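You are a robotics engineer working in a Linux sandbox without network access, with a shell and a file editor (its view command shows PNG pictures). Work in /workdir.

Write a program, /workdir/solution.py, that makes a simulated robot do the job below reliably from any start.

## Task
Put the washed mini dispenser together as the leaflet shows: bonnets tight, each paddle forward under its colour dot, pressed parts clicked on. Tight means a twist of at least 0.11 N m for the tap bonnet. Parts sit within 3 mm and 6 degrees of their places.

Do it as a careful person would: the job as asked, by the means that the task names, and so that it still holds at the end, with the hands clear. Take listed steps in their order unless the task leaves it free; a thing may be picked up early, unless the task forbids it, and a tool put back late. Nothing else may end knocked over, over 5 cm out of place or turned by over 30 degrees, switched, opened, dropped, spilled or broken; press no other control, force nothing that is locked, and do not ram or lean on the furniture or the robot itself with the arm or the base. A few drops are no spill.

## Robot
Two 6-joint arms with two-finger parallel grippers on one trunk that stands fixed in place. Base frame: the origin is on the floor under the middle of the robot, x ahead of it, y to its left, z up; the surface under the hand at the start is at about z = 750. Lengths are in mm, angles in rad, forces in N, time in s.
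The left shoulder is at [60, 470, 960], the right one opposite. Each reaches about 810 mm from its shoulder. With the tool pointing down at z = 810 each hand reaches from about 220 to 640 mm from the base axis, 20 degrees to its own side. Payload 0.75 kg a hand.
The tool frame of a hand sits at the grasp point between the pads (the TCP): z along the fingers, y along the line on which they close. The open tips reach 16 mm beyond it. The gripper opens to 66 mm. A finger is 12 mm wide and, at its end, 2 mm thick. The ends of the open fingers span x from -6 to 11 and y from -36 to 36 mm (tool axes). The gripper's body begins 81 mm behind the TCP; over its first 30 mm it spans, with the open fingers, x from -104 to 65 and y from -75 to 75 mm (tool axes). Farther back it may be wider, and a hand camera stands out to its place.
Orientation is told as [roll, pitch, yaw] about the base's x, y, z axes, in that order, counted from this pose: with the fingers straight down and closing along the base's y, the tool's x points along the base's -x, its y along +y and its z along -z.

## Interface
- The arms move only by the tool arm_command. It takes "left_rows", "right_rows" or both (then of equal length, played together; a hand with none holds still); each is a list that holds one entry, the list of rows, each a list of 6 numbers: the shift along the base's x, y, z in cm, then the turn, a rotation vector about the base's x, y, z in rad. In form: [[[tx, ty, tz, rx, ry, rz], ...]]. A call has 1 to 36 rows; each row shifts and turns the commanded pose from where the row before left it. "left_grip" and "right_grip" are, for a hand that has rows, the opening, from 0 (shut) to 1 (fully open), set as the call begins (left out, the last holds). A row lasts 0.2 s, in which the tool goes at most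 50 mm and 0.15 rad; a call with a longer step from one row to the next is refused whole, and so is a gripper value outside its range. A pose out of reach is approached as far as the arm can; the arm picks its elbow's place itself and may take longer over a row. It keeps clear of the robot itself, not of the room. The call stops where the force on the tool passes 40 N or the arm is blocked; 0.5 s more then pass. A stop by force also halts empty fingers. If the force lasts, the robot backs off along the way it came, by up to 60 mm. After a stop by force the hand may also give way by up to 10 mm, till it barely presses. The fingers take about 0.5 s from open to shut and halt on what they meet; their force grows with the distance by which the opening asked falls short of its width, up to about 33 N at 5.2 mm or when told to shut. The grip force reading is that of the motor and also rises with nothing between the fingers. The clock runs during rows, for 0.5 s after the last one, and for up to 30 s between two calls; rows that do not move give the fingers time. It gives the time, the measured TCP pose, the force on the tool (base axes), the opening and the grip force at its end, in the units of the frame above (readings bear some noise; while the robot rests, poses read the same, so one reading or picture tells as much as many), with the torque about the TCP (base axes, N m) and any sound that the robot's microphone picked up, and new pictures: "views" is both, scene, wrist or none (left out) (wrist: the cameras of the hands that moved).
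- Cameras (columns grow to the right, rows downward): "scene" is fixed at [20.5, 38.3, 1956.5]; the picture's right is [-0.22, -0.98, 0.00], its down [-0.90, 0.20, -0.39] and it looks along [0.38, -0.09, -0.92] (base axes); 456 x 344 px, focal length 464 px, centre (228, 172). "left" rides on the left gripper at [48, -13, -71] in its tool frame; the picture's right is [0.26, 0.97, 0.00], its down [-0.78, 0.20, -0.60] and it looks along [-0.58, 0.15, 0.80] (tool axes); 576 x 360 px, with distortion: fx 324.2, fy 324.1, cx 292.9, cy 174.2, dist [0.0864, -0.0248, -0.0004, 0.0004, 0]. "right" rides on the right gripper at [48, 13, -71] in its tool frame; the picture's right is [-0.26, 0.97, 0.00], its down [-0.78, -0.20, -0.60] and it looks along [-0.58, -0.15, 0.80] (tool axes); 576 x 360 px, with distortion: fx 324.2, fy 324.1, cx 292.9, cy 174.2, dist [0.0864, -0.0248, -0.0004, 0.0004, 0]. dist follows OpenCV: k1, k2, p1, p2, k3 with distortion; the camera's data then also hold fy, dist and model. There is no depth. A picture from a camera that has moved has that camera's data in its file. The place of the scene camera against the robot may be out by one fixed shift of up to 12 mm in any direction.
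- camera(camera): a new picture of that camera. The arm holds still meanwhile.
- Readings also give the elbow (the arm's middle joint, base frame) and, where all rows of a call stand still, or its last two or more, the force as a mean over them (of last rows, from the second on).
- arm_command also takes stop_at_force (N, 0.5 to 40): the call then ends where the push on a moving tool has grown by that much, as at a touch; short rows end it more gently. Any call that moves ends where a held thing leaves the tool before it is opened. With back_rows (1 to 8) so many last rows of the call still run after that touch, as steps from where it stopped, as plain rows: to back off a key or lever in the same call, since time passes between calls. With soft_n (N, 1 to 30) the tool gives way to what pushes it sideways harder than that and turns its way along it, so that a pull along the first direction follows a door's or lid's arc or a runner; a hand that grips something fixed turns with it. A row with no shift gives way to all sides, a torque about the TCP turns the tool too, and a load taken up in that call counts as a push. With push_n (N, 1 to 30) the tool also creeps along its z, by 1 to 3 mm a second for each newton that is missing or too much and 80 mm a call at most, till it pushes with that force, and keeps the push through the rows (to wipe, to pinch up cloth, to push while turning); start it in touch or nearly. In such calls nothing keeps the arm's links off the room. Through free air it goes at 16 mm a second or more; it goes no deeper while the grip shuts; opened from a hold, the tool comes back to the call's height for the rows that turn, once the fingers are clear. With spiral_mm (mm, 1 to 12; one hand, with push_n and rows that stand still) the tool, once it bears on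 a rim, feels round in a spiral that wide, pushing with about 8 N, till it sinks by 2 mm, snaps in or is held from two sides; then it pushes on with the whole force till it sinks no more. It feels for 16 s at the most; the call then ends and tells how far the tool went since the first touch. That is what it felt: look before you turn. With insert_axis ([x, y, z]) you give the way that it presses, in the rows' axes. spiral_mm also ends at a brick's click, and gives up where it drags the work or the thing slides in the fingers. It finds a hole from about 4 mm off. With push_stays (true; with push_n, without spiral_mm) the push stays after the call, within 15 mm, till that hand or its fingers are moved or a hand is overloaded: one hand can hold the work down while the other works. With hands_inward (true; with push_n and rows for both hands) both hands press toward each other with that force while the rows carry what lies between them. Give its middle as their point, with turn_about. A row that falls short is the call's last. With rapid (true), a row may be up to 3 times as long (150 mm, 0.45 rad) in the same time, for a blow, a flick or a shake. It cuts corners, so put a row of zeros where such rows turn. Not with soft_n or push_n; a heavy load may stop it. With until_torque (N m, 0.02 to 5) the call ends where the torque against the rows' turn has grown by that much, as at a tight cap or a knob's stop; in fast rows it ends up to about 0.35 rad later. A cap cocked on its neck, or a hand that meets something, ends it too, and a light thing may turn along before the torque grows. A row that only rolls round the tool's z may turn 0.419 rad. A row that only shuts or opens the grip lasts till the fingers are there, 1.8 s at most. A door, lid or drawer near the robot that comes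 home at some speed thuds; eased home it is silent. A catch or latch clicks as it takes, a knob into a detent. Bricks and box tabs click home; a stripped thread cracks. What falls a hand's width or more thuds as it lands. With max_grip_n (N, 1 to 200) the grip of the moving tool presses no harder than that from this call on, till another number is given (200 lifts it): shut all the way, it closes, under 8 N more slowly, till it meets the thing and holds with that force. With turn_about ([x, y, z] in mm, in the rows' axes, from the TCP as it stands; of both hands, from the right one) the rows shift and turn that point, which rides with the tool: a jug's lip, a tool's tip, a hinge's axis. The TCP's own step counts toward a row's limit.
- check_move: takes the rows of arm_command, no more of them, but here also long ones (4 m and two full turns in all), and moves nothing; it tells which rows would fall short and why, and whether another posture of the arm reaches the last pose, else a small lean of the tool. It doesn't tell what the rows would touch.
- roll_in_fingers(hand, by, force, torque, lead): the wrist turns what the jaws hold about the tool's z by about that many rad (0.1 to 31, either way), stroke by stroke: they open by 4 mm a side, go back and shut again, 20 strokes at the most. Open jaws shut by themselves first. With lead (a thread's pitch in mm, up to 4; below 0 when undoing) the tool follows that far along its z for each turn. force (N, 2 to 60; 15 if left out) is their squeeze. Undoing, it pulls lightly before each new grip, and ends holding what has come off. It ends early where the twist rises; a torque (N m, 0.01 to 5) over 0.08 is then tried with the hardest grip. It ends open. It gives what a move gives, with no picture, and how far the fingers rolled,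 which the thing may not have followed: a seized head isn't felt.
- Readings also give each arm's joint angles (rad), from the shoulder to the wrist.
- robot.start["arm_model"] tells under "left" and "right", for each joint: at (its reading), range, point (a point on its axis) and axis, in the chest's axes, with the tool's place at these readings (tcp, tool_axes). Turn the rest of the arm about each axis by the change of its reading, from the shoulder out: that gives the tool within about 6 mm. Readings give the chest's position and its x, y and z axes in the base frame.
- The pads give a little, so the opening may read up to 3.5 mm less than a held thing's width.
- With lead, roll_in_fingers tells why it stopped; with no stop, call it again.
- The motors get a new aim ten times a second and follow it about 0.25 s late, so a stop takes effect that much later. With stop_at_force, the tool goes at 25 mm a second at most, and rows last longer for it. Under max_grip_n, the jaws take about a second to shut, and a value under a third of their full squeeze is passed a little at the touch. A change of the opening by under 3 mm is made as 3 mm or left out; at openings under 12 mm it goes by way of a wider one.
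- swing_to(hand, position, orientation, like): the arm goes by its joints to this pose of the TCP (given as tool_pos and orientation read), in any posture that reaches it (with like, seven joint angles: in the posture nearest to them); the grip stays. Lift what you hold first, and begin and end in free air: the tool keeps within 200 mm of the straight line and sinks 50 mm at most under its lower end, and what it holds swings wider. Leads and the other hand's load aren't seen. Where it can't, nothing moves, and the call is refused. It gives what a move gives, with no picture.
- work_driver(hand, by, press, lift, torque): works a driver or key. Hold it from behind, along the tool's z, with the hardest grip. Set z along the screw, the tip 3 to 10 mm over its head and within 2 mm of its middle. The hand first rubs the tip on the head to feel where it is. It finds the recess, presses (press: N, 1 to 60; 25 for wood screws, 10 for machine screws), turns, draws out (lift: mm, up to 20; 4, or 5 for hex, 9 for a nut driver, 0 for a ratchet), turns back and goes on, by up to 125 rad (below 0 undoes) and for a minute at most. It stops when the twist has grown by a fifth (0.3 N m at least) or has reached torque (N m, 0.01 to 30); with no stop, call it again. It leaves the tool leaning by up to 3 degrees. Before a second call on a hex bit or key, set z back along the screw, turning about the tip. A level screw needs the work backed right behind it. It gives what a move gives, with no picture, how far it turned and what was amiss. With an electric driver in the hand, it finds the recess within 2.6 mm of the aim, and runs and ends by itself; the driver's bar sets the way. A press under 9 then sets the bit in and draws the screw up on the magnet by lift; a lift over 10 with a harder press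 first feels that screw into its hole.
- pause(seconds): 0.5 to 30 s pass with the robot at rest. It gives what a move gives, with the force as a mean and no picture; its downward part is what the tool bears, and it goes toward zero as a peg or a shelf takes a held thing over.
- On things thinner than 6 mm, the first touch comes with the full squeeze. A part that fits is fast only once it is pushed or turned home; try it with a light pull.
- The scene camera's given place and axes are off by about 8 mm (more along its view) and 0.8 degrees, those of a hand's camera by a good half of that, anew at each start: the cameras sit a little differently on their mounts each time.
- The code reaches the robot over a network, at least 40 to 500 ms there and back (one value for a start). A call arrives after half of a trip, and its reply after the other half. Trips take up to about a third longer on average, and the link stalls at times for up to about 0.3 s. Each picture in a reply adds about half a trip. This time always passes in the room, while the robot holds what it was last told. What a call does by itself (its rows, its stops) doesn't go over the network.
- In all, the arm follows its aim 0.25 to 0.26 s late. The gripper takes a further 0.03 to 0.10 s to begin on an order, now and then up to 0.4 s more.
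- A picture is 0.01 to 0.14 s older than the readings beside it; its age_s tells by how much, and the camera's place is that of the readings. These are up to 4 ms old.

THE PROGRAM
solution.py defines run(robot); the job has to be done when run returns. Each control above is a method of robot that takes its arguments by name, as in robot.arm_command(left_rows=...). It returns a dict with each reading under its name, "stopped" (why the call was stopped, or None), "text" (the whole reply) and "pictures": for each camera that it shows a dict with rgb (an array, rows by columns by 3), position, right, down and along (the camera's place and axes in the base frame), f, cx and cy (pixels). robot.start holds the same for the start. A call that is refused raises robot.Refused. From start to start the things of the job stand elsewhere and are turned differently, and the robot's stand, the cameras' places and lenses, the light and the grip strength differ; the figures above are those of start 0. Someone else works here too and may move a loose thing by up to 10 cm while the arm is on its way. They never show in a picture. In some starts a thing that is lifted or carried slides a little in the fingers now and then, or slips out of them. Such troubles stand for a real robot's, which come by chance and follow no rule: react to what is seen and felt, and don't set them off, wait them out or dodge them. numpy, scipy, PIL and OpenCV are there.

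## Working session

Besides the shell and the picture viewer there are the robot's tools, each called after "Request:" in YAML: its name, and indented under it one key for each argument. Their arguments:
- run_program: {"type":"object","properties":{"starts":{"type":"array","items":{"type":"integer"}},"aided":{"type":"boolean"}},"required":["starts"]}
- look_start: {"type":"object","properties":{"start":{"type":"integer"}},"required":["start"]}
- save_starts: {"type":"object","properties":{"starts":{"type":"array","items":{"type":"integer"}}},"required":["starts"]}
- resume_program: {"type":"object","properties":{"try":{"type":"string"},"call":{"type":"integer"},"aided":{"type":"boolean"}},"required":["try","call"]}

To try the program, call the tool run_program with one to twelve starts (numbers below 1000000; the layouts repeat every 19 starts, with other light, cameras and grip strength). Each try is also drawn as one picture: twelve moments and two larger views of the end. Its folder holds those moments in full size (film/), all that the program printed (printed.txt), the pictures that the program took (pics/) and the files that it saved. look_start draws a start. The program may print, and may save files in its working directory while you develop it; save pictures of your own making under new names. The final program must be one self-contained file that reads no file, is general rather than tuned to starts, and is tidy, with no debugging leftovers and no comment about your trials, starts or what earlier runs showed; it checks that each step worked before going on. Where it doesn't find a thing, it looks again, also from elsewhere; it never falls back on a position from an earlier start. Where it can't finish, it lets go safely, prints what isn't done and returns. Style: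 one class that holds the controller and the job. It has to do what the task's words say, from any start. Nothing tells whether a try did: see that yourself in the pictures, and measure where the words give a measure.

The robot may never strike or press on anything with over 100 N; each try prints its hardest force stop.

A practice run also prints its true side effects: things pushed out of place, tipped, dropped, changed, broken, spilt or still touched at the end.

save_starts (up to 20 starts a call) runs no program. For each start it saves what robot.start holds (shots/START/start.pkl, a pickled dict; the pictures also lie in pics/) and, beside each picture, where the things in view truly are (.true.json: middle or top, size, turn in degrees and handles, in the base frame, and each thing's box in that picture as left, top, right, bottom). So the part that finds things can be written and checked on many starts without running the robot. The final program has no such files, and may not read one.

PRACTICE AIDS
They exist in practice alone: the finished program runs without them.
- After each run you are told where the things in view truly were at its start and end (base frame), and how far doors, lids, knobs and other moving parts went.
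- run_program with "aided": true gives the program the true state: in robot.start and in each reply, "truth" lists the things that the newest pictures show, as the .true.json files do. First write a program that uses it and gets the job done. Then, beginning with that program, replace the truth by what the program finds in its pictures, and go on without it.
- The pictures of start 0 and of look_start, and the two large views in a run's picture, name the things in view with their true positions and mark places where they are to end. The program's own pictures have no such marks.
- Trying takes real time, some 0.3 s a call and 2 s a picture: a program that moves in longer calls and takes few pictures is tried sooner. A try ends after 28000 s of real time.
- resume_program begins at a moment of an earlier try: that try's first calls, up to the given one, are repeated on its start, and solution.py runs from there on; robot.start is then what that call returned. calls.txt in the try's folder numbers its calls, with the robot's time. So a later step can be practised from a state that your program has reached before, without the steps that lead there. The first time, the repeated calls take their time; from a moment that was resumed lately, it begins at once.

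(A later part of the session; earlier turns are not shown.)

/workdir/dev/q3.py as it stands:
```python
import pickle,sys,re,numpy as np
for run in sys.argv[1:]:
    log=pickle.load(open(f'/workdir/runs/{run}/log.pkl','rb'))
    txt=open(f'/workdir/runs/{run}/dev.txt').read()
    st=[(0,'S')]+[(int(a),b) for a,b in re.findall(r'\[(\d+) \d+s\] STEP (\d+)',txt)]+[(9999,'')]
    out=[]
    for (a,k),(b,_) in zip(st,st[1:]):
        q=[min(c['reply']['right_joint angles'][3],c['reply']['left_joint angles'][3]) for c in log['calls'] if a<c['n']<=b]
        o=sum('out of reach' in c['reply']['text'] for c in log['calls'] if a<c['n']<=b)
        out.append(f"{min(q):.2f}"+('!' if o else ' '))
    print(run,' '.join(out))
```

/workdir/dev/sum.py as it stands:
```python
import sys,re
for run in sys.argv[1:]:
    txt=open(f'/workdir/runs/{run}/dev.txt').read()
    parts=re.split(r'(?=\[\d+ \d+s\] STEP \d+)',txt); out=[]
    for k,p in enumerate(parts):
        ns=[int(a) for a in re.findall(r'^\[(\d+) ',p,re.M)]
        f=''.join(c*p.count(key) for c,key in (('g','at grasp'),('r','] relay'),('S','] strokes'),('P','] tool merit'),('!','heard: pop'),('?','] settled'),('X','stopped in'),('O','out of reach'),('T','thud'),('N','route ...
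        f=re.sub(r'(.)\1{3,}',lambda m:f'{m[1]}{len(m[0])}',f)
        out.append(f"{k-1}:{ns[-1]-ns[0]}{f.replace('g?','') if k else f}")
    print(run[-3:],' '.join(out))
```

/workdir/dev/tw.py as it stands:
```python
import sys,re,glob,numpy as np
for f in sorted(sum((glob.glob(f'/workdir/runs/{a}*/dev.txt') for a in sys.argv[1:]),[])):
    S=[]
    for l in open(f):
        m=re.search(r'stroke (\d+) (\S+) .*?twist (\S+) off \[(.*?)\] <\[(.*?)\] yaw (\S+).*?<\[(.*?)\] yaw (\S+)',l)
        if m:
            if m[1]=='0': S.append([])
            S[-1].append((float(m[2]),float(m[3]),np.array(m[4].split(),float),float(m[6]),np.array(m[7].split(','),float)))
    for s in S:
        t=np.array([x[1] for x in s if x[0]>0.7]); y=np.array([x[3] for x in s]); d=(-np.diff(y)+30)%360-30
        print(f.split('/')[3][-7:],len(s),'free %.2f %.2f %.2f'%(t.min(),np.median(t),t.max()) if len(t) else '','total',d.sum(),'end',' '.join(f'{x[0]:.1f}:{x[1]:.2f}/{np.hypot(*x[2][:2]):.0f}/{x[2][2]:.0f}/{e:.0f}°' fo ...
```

Request:
run_program:
  starts: [133,136,137,140,141,142,143,144,147,148,149,151]
  aided: true

```text
start 133: the program ran to its end; ended at 1587 s after 586 calls; force stops 0; side effects: none; picture: runs/036_start133/film.png
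truly, at the start (base frame, mm): mini dispenser middle [500.0, -90.0, 870.0], turned -90.0 degrees; bottle collar middle [400.0, 160.0, 778.0], turned -90.0 degrees; tap plunger middle [405.0, -273.0, 780.0], turned -90.0 degrees; tap spring middle [405.0, -323.0, 763.0], turned -90.0 degrees; drip pan middle [563.0, -385.0, 766.0], turned -90.0 degrees; drip grille middle [477.0, -385.0, 769.0], turned -90.0 degrees; tank baffle middle [534.0, 372.0, 770.0], turned 73.0 degrees; bottle spike middle [395.0, 295.0, 773.0], turned -90.0 degrees; air filter middle [505.0, 285.0, 764.0], turned -90.0 degrees; tap bonnet middle [343.0, -379.0, 767.0], turned -90.0 degrees; red paddle middle [375.0, -437.0, 764.0], turned -90.0 degrees; tap bonnet middle [405.0, -379.0, 767.0], turned -90.0 degrees; blue paddle middle [375.0, -497.0, 764.0], turned -90.0 degrees; parts tray middle [455.0, -385.0, 756.0], turned -90.0 degrees; parts tray middle [455.0, 205.0, 756.0], turned -90.0 degrees; red hot water paddle middle [804.0, 350.0, 950.0], turned to -0.0 degrees (shut 0.0, open 20.0)
truly, at the end (base frame, mm): mini dispenser middle [500.0, -90.0, 870.0], turned -90.0 degrees; bottle collar middle [542.0, -91.0, 964.0], turned -65.0 degrees; tap plunger middle [409.0, -139.0, 926.0], turned -80.0 degrees; drip pan middle [410.0, -91.0, 770.0], turned -90.0 degrees; drip grille middle [409.0, -92.0, 783.0], turned -90.0 degrees; bottle spike middle [542.0, -91.0, 968.0], turned -81.0 degrees; air filter middle [600.0, -166.0, 990.0], turned -60.0 degrees; tap bonnet middle [409.0, -138.0, 923.0], turned -94.0 degrees; red paddle middle [390.0, -42.0, 946.0], turned -89.0 degrees; tap bonnet middle [409.0, -42.0, 923.0], turned 35.0 degrees; blue paddle middle [390.0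, -138.0, 946.0], turned -89.0 degrees; parts tray middle [455.0, -385.0, 756.0], turned -90.0 degrees
truly, parts that move: red hot water paddle turns from 0 (shut) to 20 (open) degrees: -0 at the start, -0 to -0 on the way, -0 at the end; blue cold water paddle turns from 0 (shut) to 20 (open) degrees: -0 at the start, -0 to -0 on the way, -0 at the end
left []
calls 586 pics 128 real 2549

start 136: the program ran to its end; ended at 1838 s after 582 calls; force stops 0; side effects: none; picture: runs/036_start136/film.png
truly, at the start (base frame, mm): mini dispenser middle [466.0, -3.0, 870.0], turned -94.0 degrees; bottle collar middle [350.0, 260.0, 778.0], turned -90.0 degrees; tap plunger middle [293.0, -173.0, 780.0], turned -90.0 degrees; tap plunger middle [355.0, -173.0, 780.0], turned -90.0 degrees; tap spring middle [355.0, -223.0, 763.0], turned -90.0 degrees; drip pan middle [513.0, -285.0, 766.0], turned -90.0 degrees; drip grille middle [427.0, -285.0, 769.0], turned -90.0 degrees; tank baffle middle [510.0, 465.0, 770.0], turned 167.0 degrees; bottle spike middle [345.0, 395.0, 773.0], turned -90.0 degrees; air filter middle [401.0, 386.0, 764.0], turned -128.0 degrees; tap bonnet middle [293.0, -279.0, 767.0], turned -90.0 degrees; red paddle middle [325.0, -337.0, 764.0], turned -90.0 degrees; tap bonnet middle [355.0, -279.0, 767.0], turned -90.0 degrees; blue paddle middle [325.0, -397.0, 764.0], turned -90.0 degrees; parts tray middle [405.0, -285.0, 756.0], turned -90.0 degrees; parts tray middle [405.0, 305.0, 756.0], turned -90.0 degrees
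truly, at the end (base frame, mm): mini dispenser middle [464.0, -5.0, 870.0], turned -93.0 degrees; bottle collar middle [506.0, -7.0, 964.0], turned 15.0 degrees; tap plunger middle [371.0, -49.0, 926.0], turned -152.0 degrees; drip pan middle [374.0, 0.0, 770.0], turned -93.0 degrees; drip grille middle [375.0, 1.0, 783.0], turned 86.0 degrees; bottle spike middle [506.0, -7.0, 968.0], turned -12.0 degrees; air filter middle [561.0, -86.0, 990.0], turned -121.0 degrees; tap bonnet middle [371.0, -49.0, 923.0], turned 47.0 degrees; red paddle middle [357.0, 48.0, 946.0], turned -93.0 degrees; tap bonnet middle [376.0, 47.0, 923.0], turned 179.0 degrees; blue paddle middle [352.0, -48.0, 946.0], turned -92.0 degrees; parts tray middle [405.0, 305.0, 756.0], turned -90.0 degrees; parts tray middle [405.0, -285.0, 756.0], turned -90.0 degrees; dispenser plug middle [670.0, -625.0, 930.0], turned 180.0 degrees
truly, parts that move: blue cold water paddle turns from 0 (shut) to 20 (open) degrees: -0 at the start, -0 to -0 on the way, -0 at the end; red hot water paddle turns from 0 (shut) to 20 (open) degrees: -0 at the start, -0 to -0 on the way, -0 at the end
left []
calls 582 pics 130 real 2980

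start 137: the program ran to its end; ended at 1815 s after 710 calls; force stops 0; side effects: none; picture: runs/036_start137/film.png
truly, at the start (base frame, mm): mini dispenser middle [554.0, -144.0, 870.0], turned -89.0 degrees; bottle collar middle [451.0, 108.0, 778.0], turned -90.0 degrees; tap plunger middle [399.0, -314.0, 780.0], turned -88.0 degrees; tap spring middle [400.0, -363.0, 763.0], turned -88.0 degrees; tap plunger middle [461.0, -311.0, 780.0], turned -88.0 degrees; tap spring middle [462.0, -361.0, 763.0], turned -88.0 degrees; drip pan middle [623.0, -418.0, 766.0], turned -88.0 degrees; drip grille middle [537.0, -421.0, 769.0], turned -88.0 degrees; tank baffle middle [591.0, 96.0, 771.0], turned -90.0 degrees; bottle spike middle [447.0, 243.0, 773.0], turned -90.0 degrees; air filter middle [542.0, 219.0, 764.0], turned 162.0 degrees; tap bonnet middle [402.0, -419.0, 767.0], turned -88.0 degrees; red paddle middle [437.0, -476.0, 764.0], turned -88.0 degrees; tap bonnet middle [464.0, -417.0, 767.0], turned -88.0 degrees; blue paddle middle [439.0, -536.0, 764.0], turned -88.0 degrees; parts tray middle [506.0, 152.0, 756.0], turned -90.0 degrees
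truly, at the end (base frame, mm): mini dispenser middle [554.0, -143.0, 870.0], turned -90.0 degrees; bottle collar middle [595.0, -143.0, 964.0], turned -105.0 degrees; tap spring middle [414.0, 154.0, 761.0], turned -177.0 degrees; tap plunger middle [474.0, -87.0, 926.0], turned -50.0 degrees; drip pan middle [464.0, -144.0, 770.0], turned -90.0 degrees; drip grille middle [463.0, -144.0, 783.0], turned -90.0 degrees; bottle spike middle [595.0, -143.0, 968.0], turned -1.0 degrees; air filter middle [654.0, -219.0, 990.0], turned -176.0 degrees; tap bonnet middle [488.0, -76.0, 927.0], turned -37.0 degrees; red paddle middle [437.0, -476.0, 764.0], turned -88.0 degrees; tap bonnet middle [375.0, -138.0, 767.0], turned -87.0 degrees; blue paddle middle [439.0, -536.0, 764.0], turned -88.0 degrees; parts tray middle [515.0, -421.0, 756.0], turned -88.0 degrees
truly, parts that move: blue cold water paddle turns from 0 (shut) to 20 (open) degrees: -0 at the start, -0 to -0 on the way, -0 at the end; red hot water paddle turns from 0 (shut) to 20 (open) degrees: -0 at the start, -0 to -0 on the way, -0 at the end
FAILED 10 bonnet
left ['bonnet', 'bonnet', 'red paddle', 'blue paddle']
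calls 710 pics 186 real 2935

start 140: the program ran to its end; ended at 1664 s after 606 calls; force stops 0; side effects: none; picture: runs/036_start140/film.png
truly, at the start (base frame, mm): mini dispenser middle [459.0, -53.0, 870.0], turned -87.0 degrees; bottle collar middle [387.0, 209.0, 778.0], turned -86.0 degrees; tap plunger middle [306.0, -220.0, 780.0], turned -93.0 degrees; tap spring middle [303.0, -270.0, 763.0], turned -93.0 degrees; tap plunger middle [367.0, -223.0, 780.0], turned -93.0 degrees; tap spring middle [365.0, -273.0, 763.0], turned -93.0 degrees; drip pan middle [520.0, -342.0, 766.0], turned -93.0 degrees; drip grille middle [434.0, -338.0, 769.0], turned -93.0 degrees; tank baffle middle [527.0, 208.0, 771.0], turned -86.0 degrees; bottle spike middle [373.0, 343.0, 773.0], turned -86.0 degrees; air filter middle [446.0, 318.0, 764.0], turned 133.0 degrees; tap bonnet middle [301.0, -326.0, 767.0], turned -93.0 degrees; red paddle middle [330.0, -385.0, 764.0], turned -93.0 degrees; tap bonnet middle [363.0, -329.0, 767.0], turned -93.0 degrees; blue paddle middle [328.0, -445.0, 764.0], turned -93.0 degrees; parts tray middle [412.0, -337.0, 756.0], turned -93.0 degrees
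truly, at the end (base frame, mm): mini dispenser middle [457.0, -51.0, 870.0], turned -89.0 degrees; bottle collar middle [499.0, -49.0, 964.0], turned -116.0 degrees; tap plunger middle [368.0, -101.0, 926.0], turned -84.0 degrees; tap plunger middle [366.0, -5.0, 926.0], turned -152.0 degrees; tap spring middle [367.0, -5.0, 923.0], turned -174.0 degrees; drip pan middle [369.0, -53.0, 770.0], turned -89.0 degrees; drip grille middle [368.0, -54.0, 783.0], turned -89.0 degrees; bottle spike middle [499.0, -49.0, 968.0], turned -148.0 degrees; air filter middle [560.0, -124.0, 990.0], turned 64.0 degrees; tap bonnet middle [366.0, -5.0, 923.0], turned 151.0 degrees; red paddle middle [346.0, -6.0, 946.0], turned -88.0 degrees; tap bonnet middle [368.0, -101.0, 923.0], turned -92.0 degrees; blue paddle middle [349.0, -102.0, 946.0], turned -88.0 degrees; parts tray middle [412.0, -337.0, 756.0], turned -93.0 degrees; parts tray middle [439.0, 257.0, 756.0], turned -86.0 degrees; dispenser plug middle [670.0, -675.0, 930.0], turned 180.0 degrees
truly, parts that move: blue cold water paddle turns from 0 (shut) to 20 (open) degrees: -0 at the start, -0 to -0 on the way, -0 at the end; red hot water paddle turns from 0 (shut) to 20 (open) degrees: -0 at the start, -0 to -0 on the way, -0 at the end
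left []
calls 606 pics 136 real 2707

start 141: the program ran to its end; ended at 1798 s after 631 calls; force stops 0; side effects: none; picture: runs/036_start141/film.png
truly, at the start (base frame, mm): mini dispenser middle [551.0, 10.0, 870.0], turned -90.0 degrees; bottle collar middle [450.0, 260.0, 778.0], turned -90.0 degrees; tap plunger middle [393.0, -173.0, 780.0], turned -90.0 degrees; tap spring middle [393.0, -223.0, 763.0], turned -90.0 degrees; tap plunger middle [455.0, -173.0, 780.0], turned -90.0 degrees; tap spring middle [455.0, -223.0, 763.0], turned -90.0 degrees; drip pan middle [613.0, -285.0, 766.0], turned -90.0 degrees; drip grille middle [527.0, -285.0, 769.0], turned -90.0 degrees; tank baffle middle [622.0, 494.0, 767.0], turned 179.0 degrees; bottle spike middle [445.0, 395.0, 773.0], turned -90.0 degrees; air filter middle [555.0, 385.0, 764.0], turned -90.0 degrees; tap bonnet middle [393.0, -279.0, 767.0], turned -90.0 degrees; red paddle middle [425.0, -337.0, 764.0], turned -90.0 degrees; tap bonnet middle [455.0, -279.0, 767.0], turned -90.0 degrees; blue paddle middle [425.0, -397.0, 764.0], turned -90.0 degrees; parts tray middle [505.0, -285.0, 756.0], turned -90.0 degrees
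truly, at the end (base frame, mm): mini dispenser middle [516.0, 8.0, 870.0], turned -97.0 degrees; bottle collar middle [556.0, 2.0, 964.0], turned -132.0 degrees; tap plunger middle [420.0, -29.0, 926.0], turned -16.0 degrees; drip pan middle [428.0, 20.0, 770.0], turned -97.0 degrees; drip grille middle [427.0, 21.0, 783.0], turned -97.0 degrees; bottle spike middle [556.0, 2.0, 968.0], turned -1.0 degrees; air filter middle [607.0, -80.0, 990.0], turned -24.0 degrees; tap bonnet middle [433.0, 67.0, 923.0], turned 52.0 degrees; red paddle middle [413.0, 69.0, 946.0], turned -97.0 degrees; tap bonnet middle [421.0, -28.0, 923.0], turned -2.0 degrees; blue paddle middle [401.0, -26.0, 946.0], turned -97.0 degrees; parts tray middle [505.0, 305.0, 756.0], turned -90.0 degrees; parts tray middle [505.0, -285.0, 756.0], turned -90.0 degrees
truly, parts that move: red hot water paddle turns from 0 (shut) to 20 (open) degrees: -0 at the start, -0 to -0 on the way, -0 at the end; blue cold water paddle turns from 0 (shut) to 20 (open) degrees: -0 at the start, -0 to -0 on the way, -0 at the end
left []
calls 631 pics 155 real 2876

start 142: the program ran to its end; ended at 977 s after 380 calls; force stops 0; side effects: none; picture: runs/036_start142/film.png
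truly, at the start (base frame, mm): mini dispenser middle [464.0, -97.0, 870.0], turned -91.0 degrees; bottle collar middle [349.0, 159.0, 778.0], turned -89.0 degrees; tap plunger middle [301.0, -265.0, 780.0], turned -88.0 degrees; tap plunger middle [363.0, -262.0, 780.0], turned -88.0 degrees; tap spring middle [365.0, -312.0, 763.0], turned -88.0 degrees; drip pan middle [525.0, -368.0, 766.0], turned -88.0 degrees; drip grille middle [439.0, -371.0, 769.0], turned -88.0 degrees; tank baffle middle [535.0, 309.0, 771.0], turned -58.0 degrees; bottle spike middle [342.0, 294.0, 773.0], turned -89.0 degrees; air filter middle [444.0, 279.0, 764.0], turned -177.0 degrees; tap bonnet middle [305.0, -371.0, 767.0], turned -88.0 degrees; red paddle middle [339.0, -427.0, 764.0], turned -88.0 degrees; tap bonnet middle [367.0, -368.0, 767.0], turned -88.0 degrees; blue paddle middle [342.0, -487.0, 764.0], turned -88.0 degrees; parts tray middle [417.0, -372.0, 756.0], turned -88.0 degrees; parts tray middle [403.0, 206.0, 756.0], turned -89.0 degrees
truly, at the end (base frame, mm): mini dispenser middle [464.0, -97.0, 870.0], turned -91.0 degrees; bottle collar middle [506.0, -97.0, 964.0], turned -64.0 degrees; tap plunger middle [301.0, -265.0, 780.0], turned -88.0 degrees; tap plunger middle [363.0, -262.0, 780.0], turned -88.0 degrees; tap spring middle [365.0, -312.0, 763.0], turned -88.0 degrees; drip pan middle [375.0, -97.0, 770.0], turned -91.0 degrees; drip grille middle [377.0, -98.0, 783.0], turned 89.0 degrees; bottle spike middle [506.0, -97.0, 968.0], turned -94.0 degrees; air filter middle [563.0, -175.0, 990.0], turned -163.0 degrees; tap bonnet middle [305.0, -371.0, 767.0], turned -88.0 degrees; red paddle middle [339.0, -427.0, 764.0], turned -88.0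 degrees; tap bonnet middle [367.0, -368.0, 767.0], turned -88.0 degrees; blue paddle middle [342.0, -487.0, 764.0], turned -88.0 degrees; parts tray middle [417.0, -372.0, 756.0], turned -88.0 degrees; parts tray middle [403.0, 206.0, 756.0], turned -89.0 degrees
truly, parts that move: blue cold water paddle turns from 0 (shut) to 20 (open) degrees: -0 at the start, -0 to -0 on the way, -0 at the end; red hot water paddle turns from 0 (shut) to 20 (open) degrees: -0 at the start, -0 to -0 on the way, -0 at the end
FAILED 5 grille
left ['pan', 'plunger', 'plunger', 'spring', 'spring', 'bonnet', 'bonnet', 'red paddle', 'blue paddle']
calls 380 pics 95 real 1428

start 143: the program ran to its end; ended at 746 s after 269 calls; force stops 0; side effects: mini grille on the floor; picture: runs/036_start143/film.png
truly, at the start (base frame, mm): mini dispenser middle [459.0, 1.0, 870.0], turned -86.0 degrees; bottle collar middle [350.0, 260.0, 778.0], turned -90.0 degrees; tap plunger middle [353.0, -173.0, 780.0], turned -89.0 degrees; tap spring middle [354.0, -223.0, 763.0], turned -89.0 degrees; drip pan middle [513.0, -281.0, 766.0], turned -89.0 degrees; drip grille middle [427.0, -283.0, 769.0], turned -89.0 degrees; tank baffle middle [490.0, 250.0, 771.0], turned -90.0 degrees; bottle spike middle [345.0, 395.0, 773.0], turned -90.0 degrees; air filter middle [443.0, 373.0, 764.0], turned -27.0 degrees; tap bonnet middle [293.0, -280.0, 767.0], turned -89.0 degrees; red paddle middle [327.0, -338.0, 764.0], turned -89.0 degrees; tap bonnet middle [355.0, -279.0, 767.0], turned -89.0 degrees; blue paddle middle [328.0, -398.0, 764.0], turned -89.0 degrees; parts tray middle [405.0, -284.0, 756.0], turned -89.0 degrees; leaflet middle [699.0, -343.0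, 883.0], turned -91.0 degrees; parts tray middle [405.0, 305.0, 756.0], turned -90.0 degrees
truly, at the end (base frame, mm): mini dispenser middle [458.0, 2.0, 870.0], turned -87.0 degrees; bottle collar middle [499.0, 3.0, 964.0], turned 13.0 degrees; tap plunger middle [291.0, -174.0, 780.0], turned -89.0 degrees; tap plunger middle [353.0, -173.0, 780.0], turned -89.0 degrees; drip pan middle [369.0, -3.0, 770.0], turned -87.0 degrees; air filter middle [563.0, -69.0, 990.0], turned -41.0 degrees; tap bonnet middle [293.0, -280.0, 767.0], turned -89.0 degrees; red paddle middle [327.0, -338.0, 764.0], turned -89.0 degrees; tap bonnet middle [355.0, -279.0, 767.0], turned -89.0 degrees; blue paddle middle [328.0, -398.0, 764.0], turned -89.0 degrees; parts tray middle [405.0, 305.0, 756.0], turned -90.0 degrees; parts tray middle [405.0, -284.0, 756.0], turned -89.0 degrees; dispenser plug middle [670.0, -625.0, 930.0], turned 180.0 degrees
truly, parts that move: blue cold water paddle turns from 0 (shut) to 20 (open) degrees: -0 at the start, -0 to -0 on the way, -0 at the end; red hot water paddle turns from 0 (shut) to 20 (open) degrees: -0 at the start, -0 to -0 on the way, -0 at the end
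FAILED 5 grille
left ['grille', 'plunger', 'plunger', 'spring', 'spring', 'bonnet', 'bonnet', 'red paddle', 'blue paddle']
calls 269 pics 84 real 1080

start 144: the program ran to its end; ended at 1822 s after 633 calls; force stops 0; side effects: none; picture: runs/036_start144/film.png
truly, at the start (base frame, mm): mini dispenser middle [450.0, -90.0, 870.0], turned -90.0 degrees; bottle collar middle [348.0, 163.0, 778.0], turned -90.0 degrees; tap plunger middle [307.0, -261.0, 780.0], turned -92.0 degrees; tap plunger middle [369.0, -263.0, 780.0], turned -92.0 degrees; tap spring middle [367.0, -313.0, 763.0], turned -92.0 degrees; drip pan middle [523.0, -380.0, 766.0], turned -92.0 degrees; drip grille middle [437.0, -377.0, 769.0], turned -92.0 degrees; tank baffle middle [526.0, 277.0, 771.0], turned 0.0 degrees; bottle spike middle [342.0, 298.0, 773.0], turned -90.0 degrees; air filter middle [452.0, 289.0, 764.0], turned -90.0 degrees; tap bonnet middle [303.0, -367.0, 767.0], turned -92.0 degrees; red paddle middle [334.0, -426.0, 764.0], turned -92.0 degrees; tap bonnet middle [365.0, -368.0, 767.0], turned -92.0 degrees; blue paddle middle [332.0, -485.0, 764.0], turned -92.0 degrees; red hot water paddle middle [754.0, 351.0, 950.0], turned to -0.0 degrees (shut 0.0, open 20.0); parts tray middle [403.0, 209.0, 756.0], turned -90.0 degrees
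truly, at the end (base frame, mm): mini dispenser middle [445.0, -88.0, 870.0], turned -91.0 degrees; bottle collar middle [486.0, -88.0, 964.0], turned -84.0 degrees; tap plunger middle [353.0, -135.0, 926.0], turned -79.0 degrees; drip pan middle [355.0, -87.0, 770.0], turned -91.0 degrees; drip grille middle [355.0, -88.0, 783.0], turned 90.0 degrees; bottle spike middle [486.0, -88.0, 968.0], turned -110.0 degrees; air filter middle [544.0, -166.0, 990.0], turned -74.0 degrees; tap bonnet middle [353.0, -135.0, 923.0], turned -128.0 degrees; red paddle middle [335.0, -39.0, 946.0], turned -90.0 degrees; tap bonnet middle [355.0, -39.0, 923.0], turned 131.0 degrees; blue paddle middle [334.0, -135.0, 946.0], turned -90.0 degrees; parts tray middle [415.0, -376.0, 756.0], turned -92.0 degrees; parts tray middle [403.0, 209.0, 756.0], turned -90.0 degrees
truly, parts that move: red hot water paddle turns from 0 (shut) to 20 (open) degrees: -0 at the start, -0 to -0 on the way, -0 at the end; blue cold water paddle turns from 0 (shut) to 20 (open) degrees: -0 at the start, -0 to -0 on the way, -0 at the end
left []
calls 633 pics 140 real 2944

start 147: the program ran to its end; ended at 1707 s after 616 calls; force stops 0; side effects: none; picture: runs/036_start147/film.png
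truly, at the start (base frame, mm): mini dispenser middle [550.0, -90.0, 870.0], turned -90.0 degrees; bottle collar middle [450.0, 160.0, 778.0], turned -90.0 degrees; tap plunger middle [410.0, -256.0, 780.0], turned -93.0 degrees; tap spring middle [408.0, -306.0, 763.0], turned -93.0 degrees; tap plunger middle [472.0, -259.0, 780.0], turned -93.0 degrees; tap spring middle [470.0, -300.0, 763.0], turned -55.0 degrees; drip pan middle [624.0, -379.0, 766.0], turned -93.0 degrees; drip grille middle [538.0, -374.0, 769.0], turned -93.0 degrees; tank baffle middle [590.0, 150.0, 771.0], turned -90.0 degrees; bottle spike middle [445.0, 295.0, 773.0], turned -90.0 degrees; air filter middle [555.0, 285.0, 764.0], turned -90.0 degrees; tap bonnet middle [405.0, -362.0, 767.0], turned -93.0 degrees; red paddle middle [434.0, -421.0, 764.0], turned -93.0 degrees; tap bonnet middle [467.0, -365.0, 767.0], turned -93.0 degrees; blue paddle middle [431.0, -481.0, 764.0], turned -93.0 degrees; parts tray middle [505.0, 205.0, 756.0], turned -90.0 degrees
truly, at the end (base frame, mm): mini dispenser middle [549.0, -92.0, 870.0], turned -89.0 degrees; bottle collar middle [590.0, -91.0, 964.0], turned -73.0 degrees; tap plunger middle [459.0, -142.0, 926.0], turned -83.0 degrees; tap spring middle [458.0, -46.0, 923.0], turned 0.0 degrees; tap plunger middle [458.0, -46.0, 926.0], turned -31.0 degrees; tap spring middle [459.0, -143.0, 923.0], turned -48.0 degrees; drip pan middle [460.0, -93.0, 770.0], turned -89.0 degrees; drip grille middle [460.0, -94.0, 783.0], turned -90.0 degrees; air filter middle [650.0, -167.0, 990.0], turned -91.0 degrees; tap bonnet middle [459.0, -141.0, 923.0], turned -90.0 degrees; red paddle middle [438.0, -46.0, 946.0], turned -89.0 degrees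; tap bonnet middle [458.0, -45.0, 923.0], turned -9.0 degrees; blue paddle middle [439.0, -142.0, 946.0], turned -89.0 degrees; parts tray middle [516.0, -373.0, 756.0], turned -93.0 degrees
truly, parts that move: blue cold water paddle turns from 0 (shut) to 20 (open) degrees: -0 at the start, -0 to -0 on the way, -0 at the end; red hot water paddle turns from 0 (shut) to 20 (open) degrees: -0 at the start, -0 to -0 on the way, -0 at the end
left []
calls 616 pics 127 real 2791

start 148: the program ran to its end; ended at 893 s after 310 calls; force stops 0; side effects: none; picture: runs/036_start148/film.png
truly, at the start (base frame, mm): mini dispenser middle [463.0, -161.0, 870.0], turned -85.0 degrees; bottle collar middle [350.0, 110.0, 778.0], turned -90.0 degrees; tap plunger middle [308.0, -335.0, 780.0], turned -93.0 degrees; tap spring middle [305.0, -385.0, 763.0], turned -93.0 degrees; tap plunger middle [370.0, -338.0, 780.0], turned -93.0 degrees; tap spring middle [447.0, -361.0, 763.0], turned -158.0 degrees; drip pan middle [522.0, -458.0, 766.0], turned -93.0 degrees; drip grille middle [436.0, -453.0, 769.0], turned -93.0 degrees; tank baffle middle [490.0, 100.0, 771.0], turned -90.0 degrees; bottle spike middle [345.0, 245.0, 773.0], turned -90.0 degrees; air filter middle [455.0, 235.0, 764.0], turned -90.0 degrees; tap bonnet middle [303.0, -441.0, 767.0], turned -93.0 degrees; red paddle middle [332.0, -500.0, 764.0], turned -93.0 degrees; tap bonnet middle [365.0, -444.0, 767.0], turned -93.0 degrees; blue paddle middle [329.0, -560.0, 764.0], turned -93.0 degrees; red hot water paddle middle [754.0, 301.0, 950.0], turned to -0.0 degrees (shut 0.0, open 20.0)
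truly, at the end (base frame, mm): mini dispenser middle [463.0, -161.0, 870.0], turned -85.0 degrees; bottle collar middle [506.0, -156.0, 964.0], turned -130.0 degrees; tap plunger middle [308.0, -335.0, 780.0], turned -93.0 degrees; tap spring middle [447.0, -361.0, 763.0], turned -158.0 degrees; drip pan middle [375.0, -170.0, 770.0], turned -85.0 degrees; drip grille middle [270.0, -163.0, 761.0], turned 35.0 degrees; bottle spike middle [506.0, -156.0, 968.0], turned 50.0 degrees; air filter middle [570.0, -227.0, 990.0], turned 174.0 degrees; tap bonnet middle [303.0, -441.0, 767.0], turned -93.0 degrees; red paddle middle [332.0, -500.0, 764.0], turned -93.0 degrees; tap bonnet middle [365.0, -444.0, 767.0], turned -93.0 degrees; blue paddle middle [329.0, -560.0, 764.0], turned -93.0 degrees; parts tray middle [414.0, -452.0, 756.0], turned -93.0 degrees; parts tray middle [405.0, 155.0, 756.0], turned -90.0 degrees
truly, parts that move: red hot water paddle turns from 0 (shut) to 20 (open) degrees: -0 at the start, -0 to -0 on the way, -0 at the end; blue cold water paddle turns from 0 (shut) to 20 (open) degrees: -0 at the start, -0 to -0 on the way, -0 at the end
FAILED 5 grille
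left ['grille', 'plunger', 'plunger', 'spring', 'spring', 'bonnet', 'bonnet', 'red paddle', 'blue paddle']
calls 310 pics 96 real 1216

start 149: the program ran to its end; ended at 253 s after 108 calls; force stops 0; side effects: none; picture: runs/036_start149/film.png
truly, at the start (base frame, mm): mini dispenser middle [450.0, -40.0, 870.0], turned -90.0 degrees; bottle collar middle [365.0, 201.0, 778.0], turned -79.0 degrees; tap plunger middle [301.0, -212.0, 780.0], turned -91.0 degrees; tap plunger middle [363.0, -213.0, 780.0], turned -91.0 degrees; tap spring middle [362.0, -263.0, 763.0], turned -91.0 degrees; drip pan middle [518.0, -329.0, 766.0], turned -91.0 degrees; drip grille middle [432.0, -327.0, 769.0], turned -91.0 degrees; tank baffle middle [504.0, 218.0, 771.0], turned -79.0 degrees; bottle spike middle [334.0, 332.0, 773.0], turned -79.0 degrees; air filter middle [394.0, 315.0, 764.0], turned -3.0 degrees; tap bonnet middle [299.0, -318.0, 767.0], turned -91.0 degrees; red paddle middle [329.0, -376.0, 764.0], turned -91.0 degrees; tap bonnet middle [361.0, -319.0, 767.0], turned -91.0 degrees; blue paddle middle [328.0, -436.0, 764.0], turned -91.0 degrees; parts tray middle [410.0, 255.0, 756.0], turned -79.0 degrees; parts tray middle [410.0, -326.0, 756.0], turned -91.0 degrees
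truly, at the end (base frame, mm): mini dispenser middle [450.0, -40.0, 870.0], turned -90.0 degrees; bottle collar middle [365.0, 201.0, 778.0], turned -79.0 degrees; tap plunger middle [301.0, -212.0, 780.0], turned -91.0 degrees; tap plunger middle [363.0, -213.0, 780.0], turned -91.0 degrees; drip pan middle [518.0, -329.0, 766.0], turned -91.0 degrees; drip grille middle [432.0, -327.0, 769.0], turned -91.0 degrees; tank baffle middle [480.0, 255.0, 771.0], turned -70.0 degrees; bottle spike middle [334.0, 332.0, 773.0], turned -79.0 degrees; air filter middle [394.0, 315.0, 764.0], turned -3.0 degrees; tap bonnet middle [299.0, -318.0, 767.0], turned -91.0 degrees; red paddle middle [329.0, -376.0, 764.0], turned -91.0 degrees; tap bonnet middle [361.0, -319.0, 767.0], turned -91.0 degrees; blue paddle middle [328.0, -436.0, 764.0], turned -91.0 degrees; parts tray middle [410.0, -326.0, 756.0], turned -91.0 degrees; parts tray middle [410.0, 255.0, 756.0], turned -79.0 degrees; dispenser plug middle [670.0, -675.0, 930.0], turned 180.0 degrees
truly, parts that move: blue cold water paddle turns from 0 (shut) to 20 (open) degrees: -0 at the start, -0 to -0 on the way, -0 at the end; red hot water paddle turns from 0 (shut) to 20 (open) degrees: -0 at the start, -0 to -0 on the way, -0 at the end
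FAILED 0 baffle
left ['baffle', 'collar', 'spike', 'filter', 'pan', 'grille', 'plunger', 'plunger', 'spring', 'spring', 'bonnet', 'bonnet', 'red paddle', 'blue paddle']
calls 108 pics 54 real 351

start 151: the program ran to its end; ended at 1660 s after 584 calls; force stops 0; side effects: none; picture: runs/036_start151/film.png
truly, at the start (base frame, mm): mini dispenser middle [501.0, -40.0, 870.0], turned -90.0 degrees; bottle collar middle [406.0, 205.0, 778.0], turned -87.0 degrees; tap spring middle [334.0, -297.0, 763.0], turned -85.0 degrees; tap plunger middle [392.0, -242.0, 780.0], turned -85.0 degrees; tap spring middle [475.0, -254.0, 763.0], turned 56.0 degrees; drip pan middle [559.0, -341.0, 766.0], turned -85.0 degrees; drip grille middle [473.0, -348.0, 769.0], turned -85.0 degrees; tank baffle middle [507.0, 427.0, 770.0], turned 90.0 degrees; bottle spike middle [393.0, 339.0, 773.0], turned -87.0 degrees; air filter middle [485.0, 334.0, 764.0], turned 102.0 degrees; tap bonnet middle [339.0, -353.0, 767.0], turned -85.0 degrees; red paddle middle [376.0, -408.0, 764.0], turned -85.0 degrees; tap bonnet middle [401.0, -348.0, 767.0], turned -85.0 degrees; blue paddle middle [380.0, -468.0, 764.0], turned -85.0 degrees; parts tray middle [458.0, 253.0, 756.0], turned -87.0 degrees; parts tray middle [451.0, -350.0, 756.0], turned -85.0 degrees
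truly, at the end (base frame, mm): mini dispenser middle [498.0, -42.0, 870.0], turned -89.0 degrees; bottle collar middle [539.0, -40.0, 964.0], turned -31.0 degrees; tap plunger middle [409.0, -93.0, 926.0], turned -66.0 degrees; drip pan middle [409.0, -45.0, 770.0], turned -89.0 degrees; drip grille middle [410.0, -45.0, 783.0], turned -89.0 degrees; bottle spike middle [539.0, -40.0, 968.0], turned -61.0 degrees; air filter middle [600.0, -116.0, 990.0], turned 108.0 degrees; tap bonnet middle [409.0, -92.0, 923.0], turned -75.0 degrees; red paddle middle [387.0, 3.0, 946.0], turned -89.0 degrees; tap bonnet middle [406.0, 4.0, 923.0], turned 35.0 degrees; blue paddle middle [389.0, -93.0, 946.0], turned -87.0 degrees; parts tray middle [451.0, -350.0, 756.0], turned -85.0 degrees; parts tray middle [458.0, 253.0, 756.0], turned -87.0 degrees
truly, parts that move: red hot water paddle turns from 0 (shut) to 20 (open) degrees: -0 at the start, -0 to -0 on the way, -0 at the end; blue cold water paddle turns from 0 (shut) to 20 (open) degrees: -0 at the start, -0 to -0 on the way, -0 at the end
left []
calls 584 pics 130 real 2716
```

```bash
cd /workdir; R=$(ls runs | grep ^036); python dev/q3.py $R 2>&1 | tail -30; python dev/sum.py $R; python dev/tw.py 036; cat dev/st.sh; cat dev/s3.py | head -30
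```

```text
036_start133 0.70  0.97  0.87  1.01  0.89  1.44  0.78  1.03  1.11  0.99  1.08  1.02  1.15  0.68  0.81 
036_start136 0.73  0.67  0.69  0.99  0.99  1.04  0.99  1.02  1.01  0.87  0.69  0.87  0.84  0.75  0.73 
036_start137 0.68  0.82  0.74  1.08  0.95  1.15  0.82  0.87  1.04  0.83  1.05  0.74 
036_start140 0.90  1.01  0.95  1.06  0.98  1.48  0.85  1.03  1.14  0.96  1.09  0.86  1.17  0.67  0.85 
036_start141 0.70  0.67  0.69  0.96  0.96  0.71  0.75  0.91  1.00  0.72  0.84  0.84  0.71  1.00  0.69 
036_start142 1.03  0.89  0.83  0.99  1.03  1.63  1.10 
036_start143 0.69  0.71  0.77  1.07  0.84  1.18  0.99 
036_start144 0.74  0.87  1.04  0.96  1.07  1.61  1.09  0.80  1.29  0.90  1.18  0.88  1.26  0.66  1.12 
036_start147 0.65  0.78  0.75  0.96  1.03  1.05  1.06  0.99  0.82  1.01  0.67  0.93  0.83  0.68  0.81 
036_start148 0.65  0.97  0.94  0.82  1.00  1.74  0.99 
036_start149 1.00  1.44 
036_start151 0.68  0.66  0.75  0.96  1.10  1.20  0.99  1.04  0.79  0.91  1.04  0.96  0.93  0.71  0.88 
133 -1:35 0:48ggrP? 1:36ggr? 2:43ggr? 3:56gggr? 4:33gP? 5:40ggr? 6:23 7:22 8:23 9:23 10:74gS? 11:81gS? 12:21 13:28
136 -1:35 0:44ggrP? 1:21 2:21 3:46ggr? 4:30gP? 5:44ggr? 6:21 7:21 8:22 9:24 10:71gS? 11:73gS? 12:81g4rr? 13:28
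137 -1:33 0:44ggrP? 1:35ggr? 2:39ggr? 3:51ggr? 4:27gP? 5:39ggr? 6:24 7:20 8:76gg?? 9:25 10:297g6SS?7TT
140 -1:33 0:44ggrP? 1:38ggr? 2:44ggr? 3:44ggr? 4:26gP? 5:49ggr? 6:22 7:21 8:22 9:26 10:71gS? 11:96gS? 12:39ggr? 13:31
141 -1:62P 0:65ggrP? 1:38ggr? 2:28 3:39ggr? 4:57gPPP? 5:40ggr? 6:20 7:26 8:32 9:24 10:59gS?T 11:70gS? 12:43ggr? 13:28
142 -1:35 0:43ggrP? 1:39ggr? 2:41ggr? 3:38ggr? 4:33gPP? 5:151g4rP12??
143 -1:31 0:28gP? 1:21 2:26 3:44ggr? 4:31gP? 5:88ggrXT
144 -1:33 0:43ggrP? 1:39ggr? 2:41ggr? 3:39ggr? 4:33gPP? 5:56gggrr? 6:21 7:23 8:35g 9:54gg? 10:72gS? 11:84gS? 12:27 13:33
147 -1:29 0:48ggrP? 1:42ggr? 2:41ggr? 3:42ggr? 4:26gP? 5:48ggr? 6:24 7:23 8:24 9:24 10:95gS? 11:82gS? 12:39ggr? 13:29
148 -1:33 0:44ggrP? 1:21 2:41ggr? 3:41ggr? 4:27gP? 5:103ggrr
149 -1:33 0:75grrX
151 -1:33 0:43ggrP? 1:41ggr? 2:43ggrr? 3:39ggr? 4:34gPP? 5:41ggr? 6:24 7:22 8:23 9:28 10:70gS? 11:71gS? 12:42ggr? 13:30
tart133 14 free -0.16 -0.05 0.05 total 992.0 end 0.6:-0.00/1/19/89° 0.1:0.37/1/17/20° -0.0:0.39/1/17/0° drag [0. 0.]
tart133 17 free 0.01 0.07 0.09 total 1018.0 end 0.7:0.06/2/16/78° 0.2:0.04/2/22/33° 0.0:0.25/2/21/22° -0.1:0.19/3/15/8° -0.2:0.43/7/15/0° drag [ 0. -1.]
tart136 15 free 0.01 0.05 0.09 total 999.0 end 0.7:0.07/1/17/82° 0.2:0.21/3/20/31° 0.0:0.37/3/17/10° drag [ 0. -1.]
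tart136 16 free 0.03 0.04 0.07 total 1001.0 end 0.7:0.02/1/16/80° 0.2:0.14/2/22/31° 0.0:0.31/2/20/17° -0.1:0.33/1/18/0° drag [-1. -1.]
tart140 15 free -0.05 0.02 0.14 total 1008.0 end 0.6:0.03/4/17/90° 0.1:0.13/2/16/24° -0.0:0.55/3/17/1° -0.1:0.46/4/15/0° drag [0. 1.]
tart140 25 free 0.00 0.03 0.07 total 1001.0 end 0.7:0.07/1/16/81° 0.2:0.20/1/20/31° 0.0:0.05/0/17/9° -0.1:0.15/1/18/0° -0.2:0.05/0/17/0° -0.4:0.12/1/18/0° -0.5:0.10/1/17/0° -0.6:0.15/0/17/0° -0.8:0.11/1/16/0° -0.9:0.02/1/17/0° -1.0:0.08/0/17/1° -1.2:0.17/2/16/0° -1.3:0.21/2/16/0° drag [-2.  1.]
tart141 12 free -0.14 -0.05 -0.00 total 974.0 end 0.2:0.21/2/17/30° 0.0:0.16/0/14/0° drag [-1.  0.]
tart141 17 free -0.02 0.05 0.11 total 1022.0 end 0.4:0.07/2/25/64° 0.0:0.20/1/21/23° -0.1:0.39/1/20/3° drag [-1. -1.]
tart144 17 free -0.01 0.04 0.08 total 1026.0 end 0.7:0.02/3/17/79° 0.2:0.03/2/17/33° 0.0:0.16/2/19/22° -0.1:0.46/3/18/11° -0.2:0.43/2/16/2° drag [-4.  3.]
tart144 18 free 0.04 0.06 0.10 total 1051.0 end 0.7:0.07/0/18/80° 0.2:0.03/3/20/32° 0.0:0.04/2/19/23° -0.1:0.19/3/20/25° -0.2:0.26/1/18/12° -0.4:0.31/1/18/0° drag [ 0. -2.]
tart147 27 free -0.07 0.01 0.10 total 1023.0 end 0.4:0.13/1/20/63° 0.0:0.08/0/20/16° -0.1:0.08/1/16/0° -0.2:0.06/1/19/0° -0.4:0.06/0/17/0° -0.5:0.11/1/18/0° -0.6:0.08/1/14/0° -0.8:0.12/1/19/0° -0.9:0.09/1/19/0° -1.0:0.08/0/19/0° -1.2:-0.02/1/17/0° -1.3:0.06/1/18/0° -1.4:0.09/1/17/0° drag [0. 0.]
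tart147 18 free 0.01 0.03 0.07 total 1015.0 end 0.7:0.02/0/20/79° 0.2:0.07/2/23/33° 0.0:0.10/2/21/22° -0.1:0.12/2/21/2° -0.2:0.26/3/17/0° -0.4:0.32/2/16/0° drag [-1. -2.]
tart151 16 free -0.13 0.01 0.08 total 1007.0 end 0.4:0.25/1/17/63° 0.0:0.34/1/13/0° drag [-2. -1.]
tart151 15 free 0.01 0.05 0.08 total 1000.0 end 0.7:0.03/1/19/79° 0.2:0.20/1/25/32° 0.0:0.43/3/21/12° drag [-1. -1.]
#!/bin/bash
# st.sh RUN step [exclude] : one step's log, compact
sed -n "/STEP $2 /,/STEP $(($2+1)) /p" /workdir/runs/$1/dev.txt | sed 's/  */ /g; s/\[ /[/g; s/ \]/]/g; s/ [0-9]*s\]/]/; s/\.0\b//g; s/ tilt 0 z \[[0-9, ]*\]//g; s/ surprise / s/' | grep -v "${3:-dispenser OK\|route\|NO None\|spot }" | cut -c1-${4:-210}
# s3.py RUN idx,idx,... [cols] [zoomname] : pictures with the fitted models drawn
exec(open('/workdir/dev/load.py').read())
log=pickle.load(open(f'/workdir/runs/{sys.argv[1]}/log.pkl','rb')); P=log['pics']
idx=[int(a) for a in sys.argv[2].split(',')] if ':' not in sys.argv[2] else list(range(*[int(a) for a in sys.argv[2].split(':')]))
cols=int(sys.argv[3]) if len(sys.argv)>3 else 2
zn=sys.argv[4] if len(sys.argv)>4 else None
DM=dispenser_model(); L=[]; lab=[]
for i in idx:
    p=P[i]; v=prepare(p['pic'])
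    items=[(KINDS[n].pinched if T[2,3]<135 and n=='plunger' else KINDS[n].shape if n in KINDS else DM,T,()) for n,ok,T in p['fits'] if n!='fingers']
    if zn:
        for n,ok,T in p['fits']:
            if n==zn: L+=[zoom(v,KINDS[n].shape,T,size=300,pad=1.5,show=False),zoom(v,KINDS[n].shape,T,size=300,pad=1.5)]; lab+=[f"{i} n{p['n']}",ok]; break
    else: L.append(overlay(v,items,scale=1 if len(idx)>2 else 1.5)); lab.append(f"{i} n{p['n']}")
tile(L,cols,labels=lab)
```

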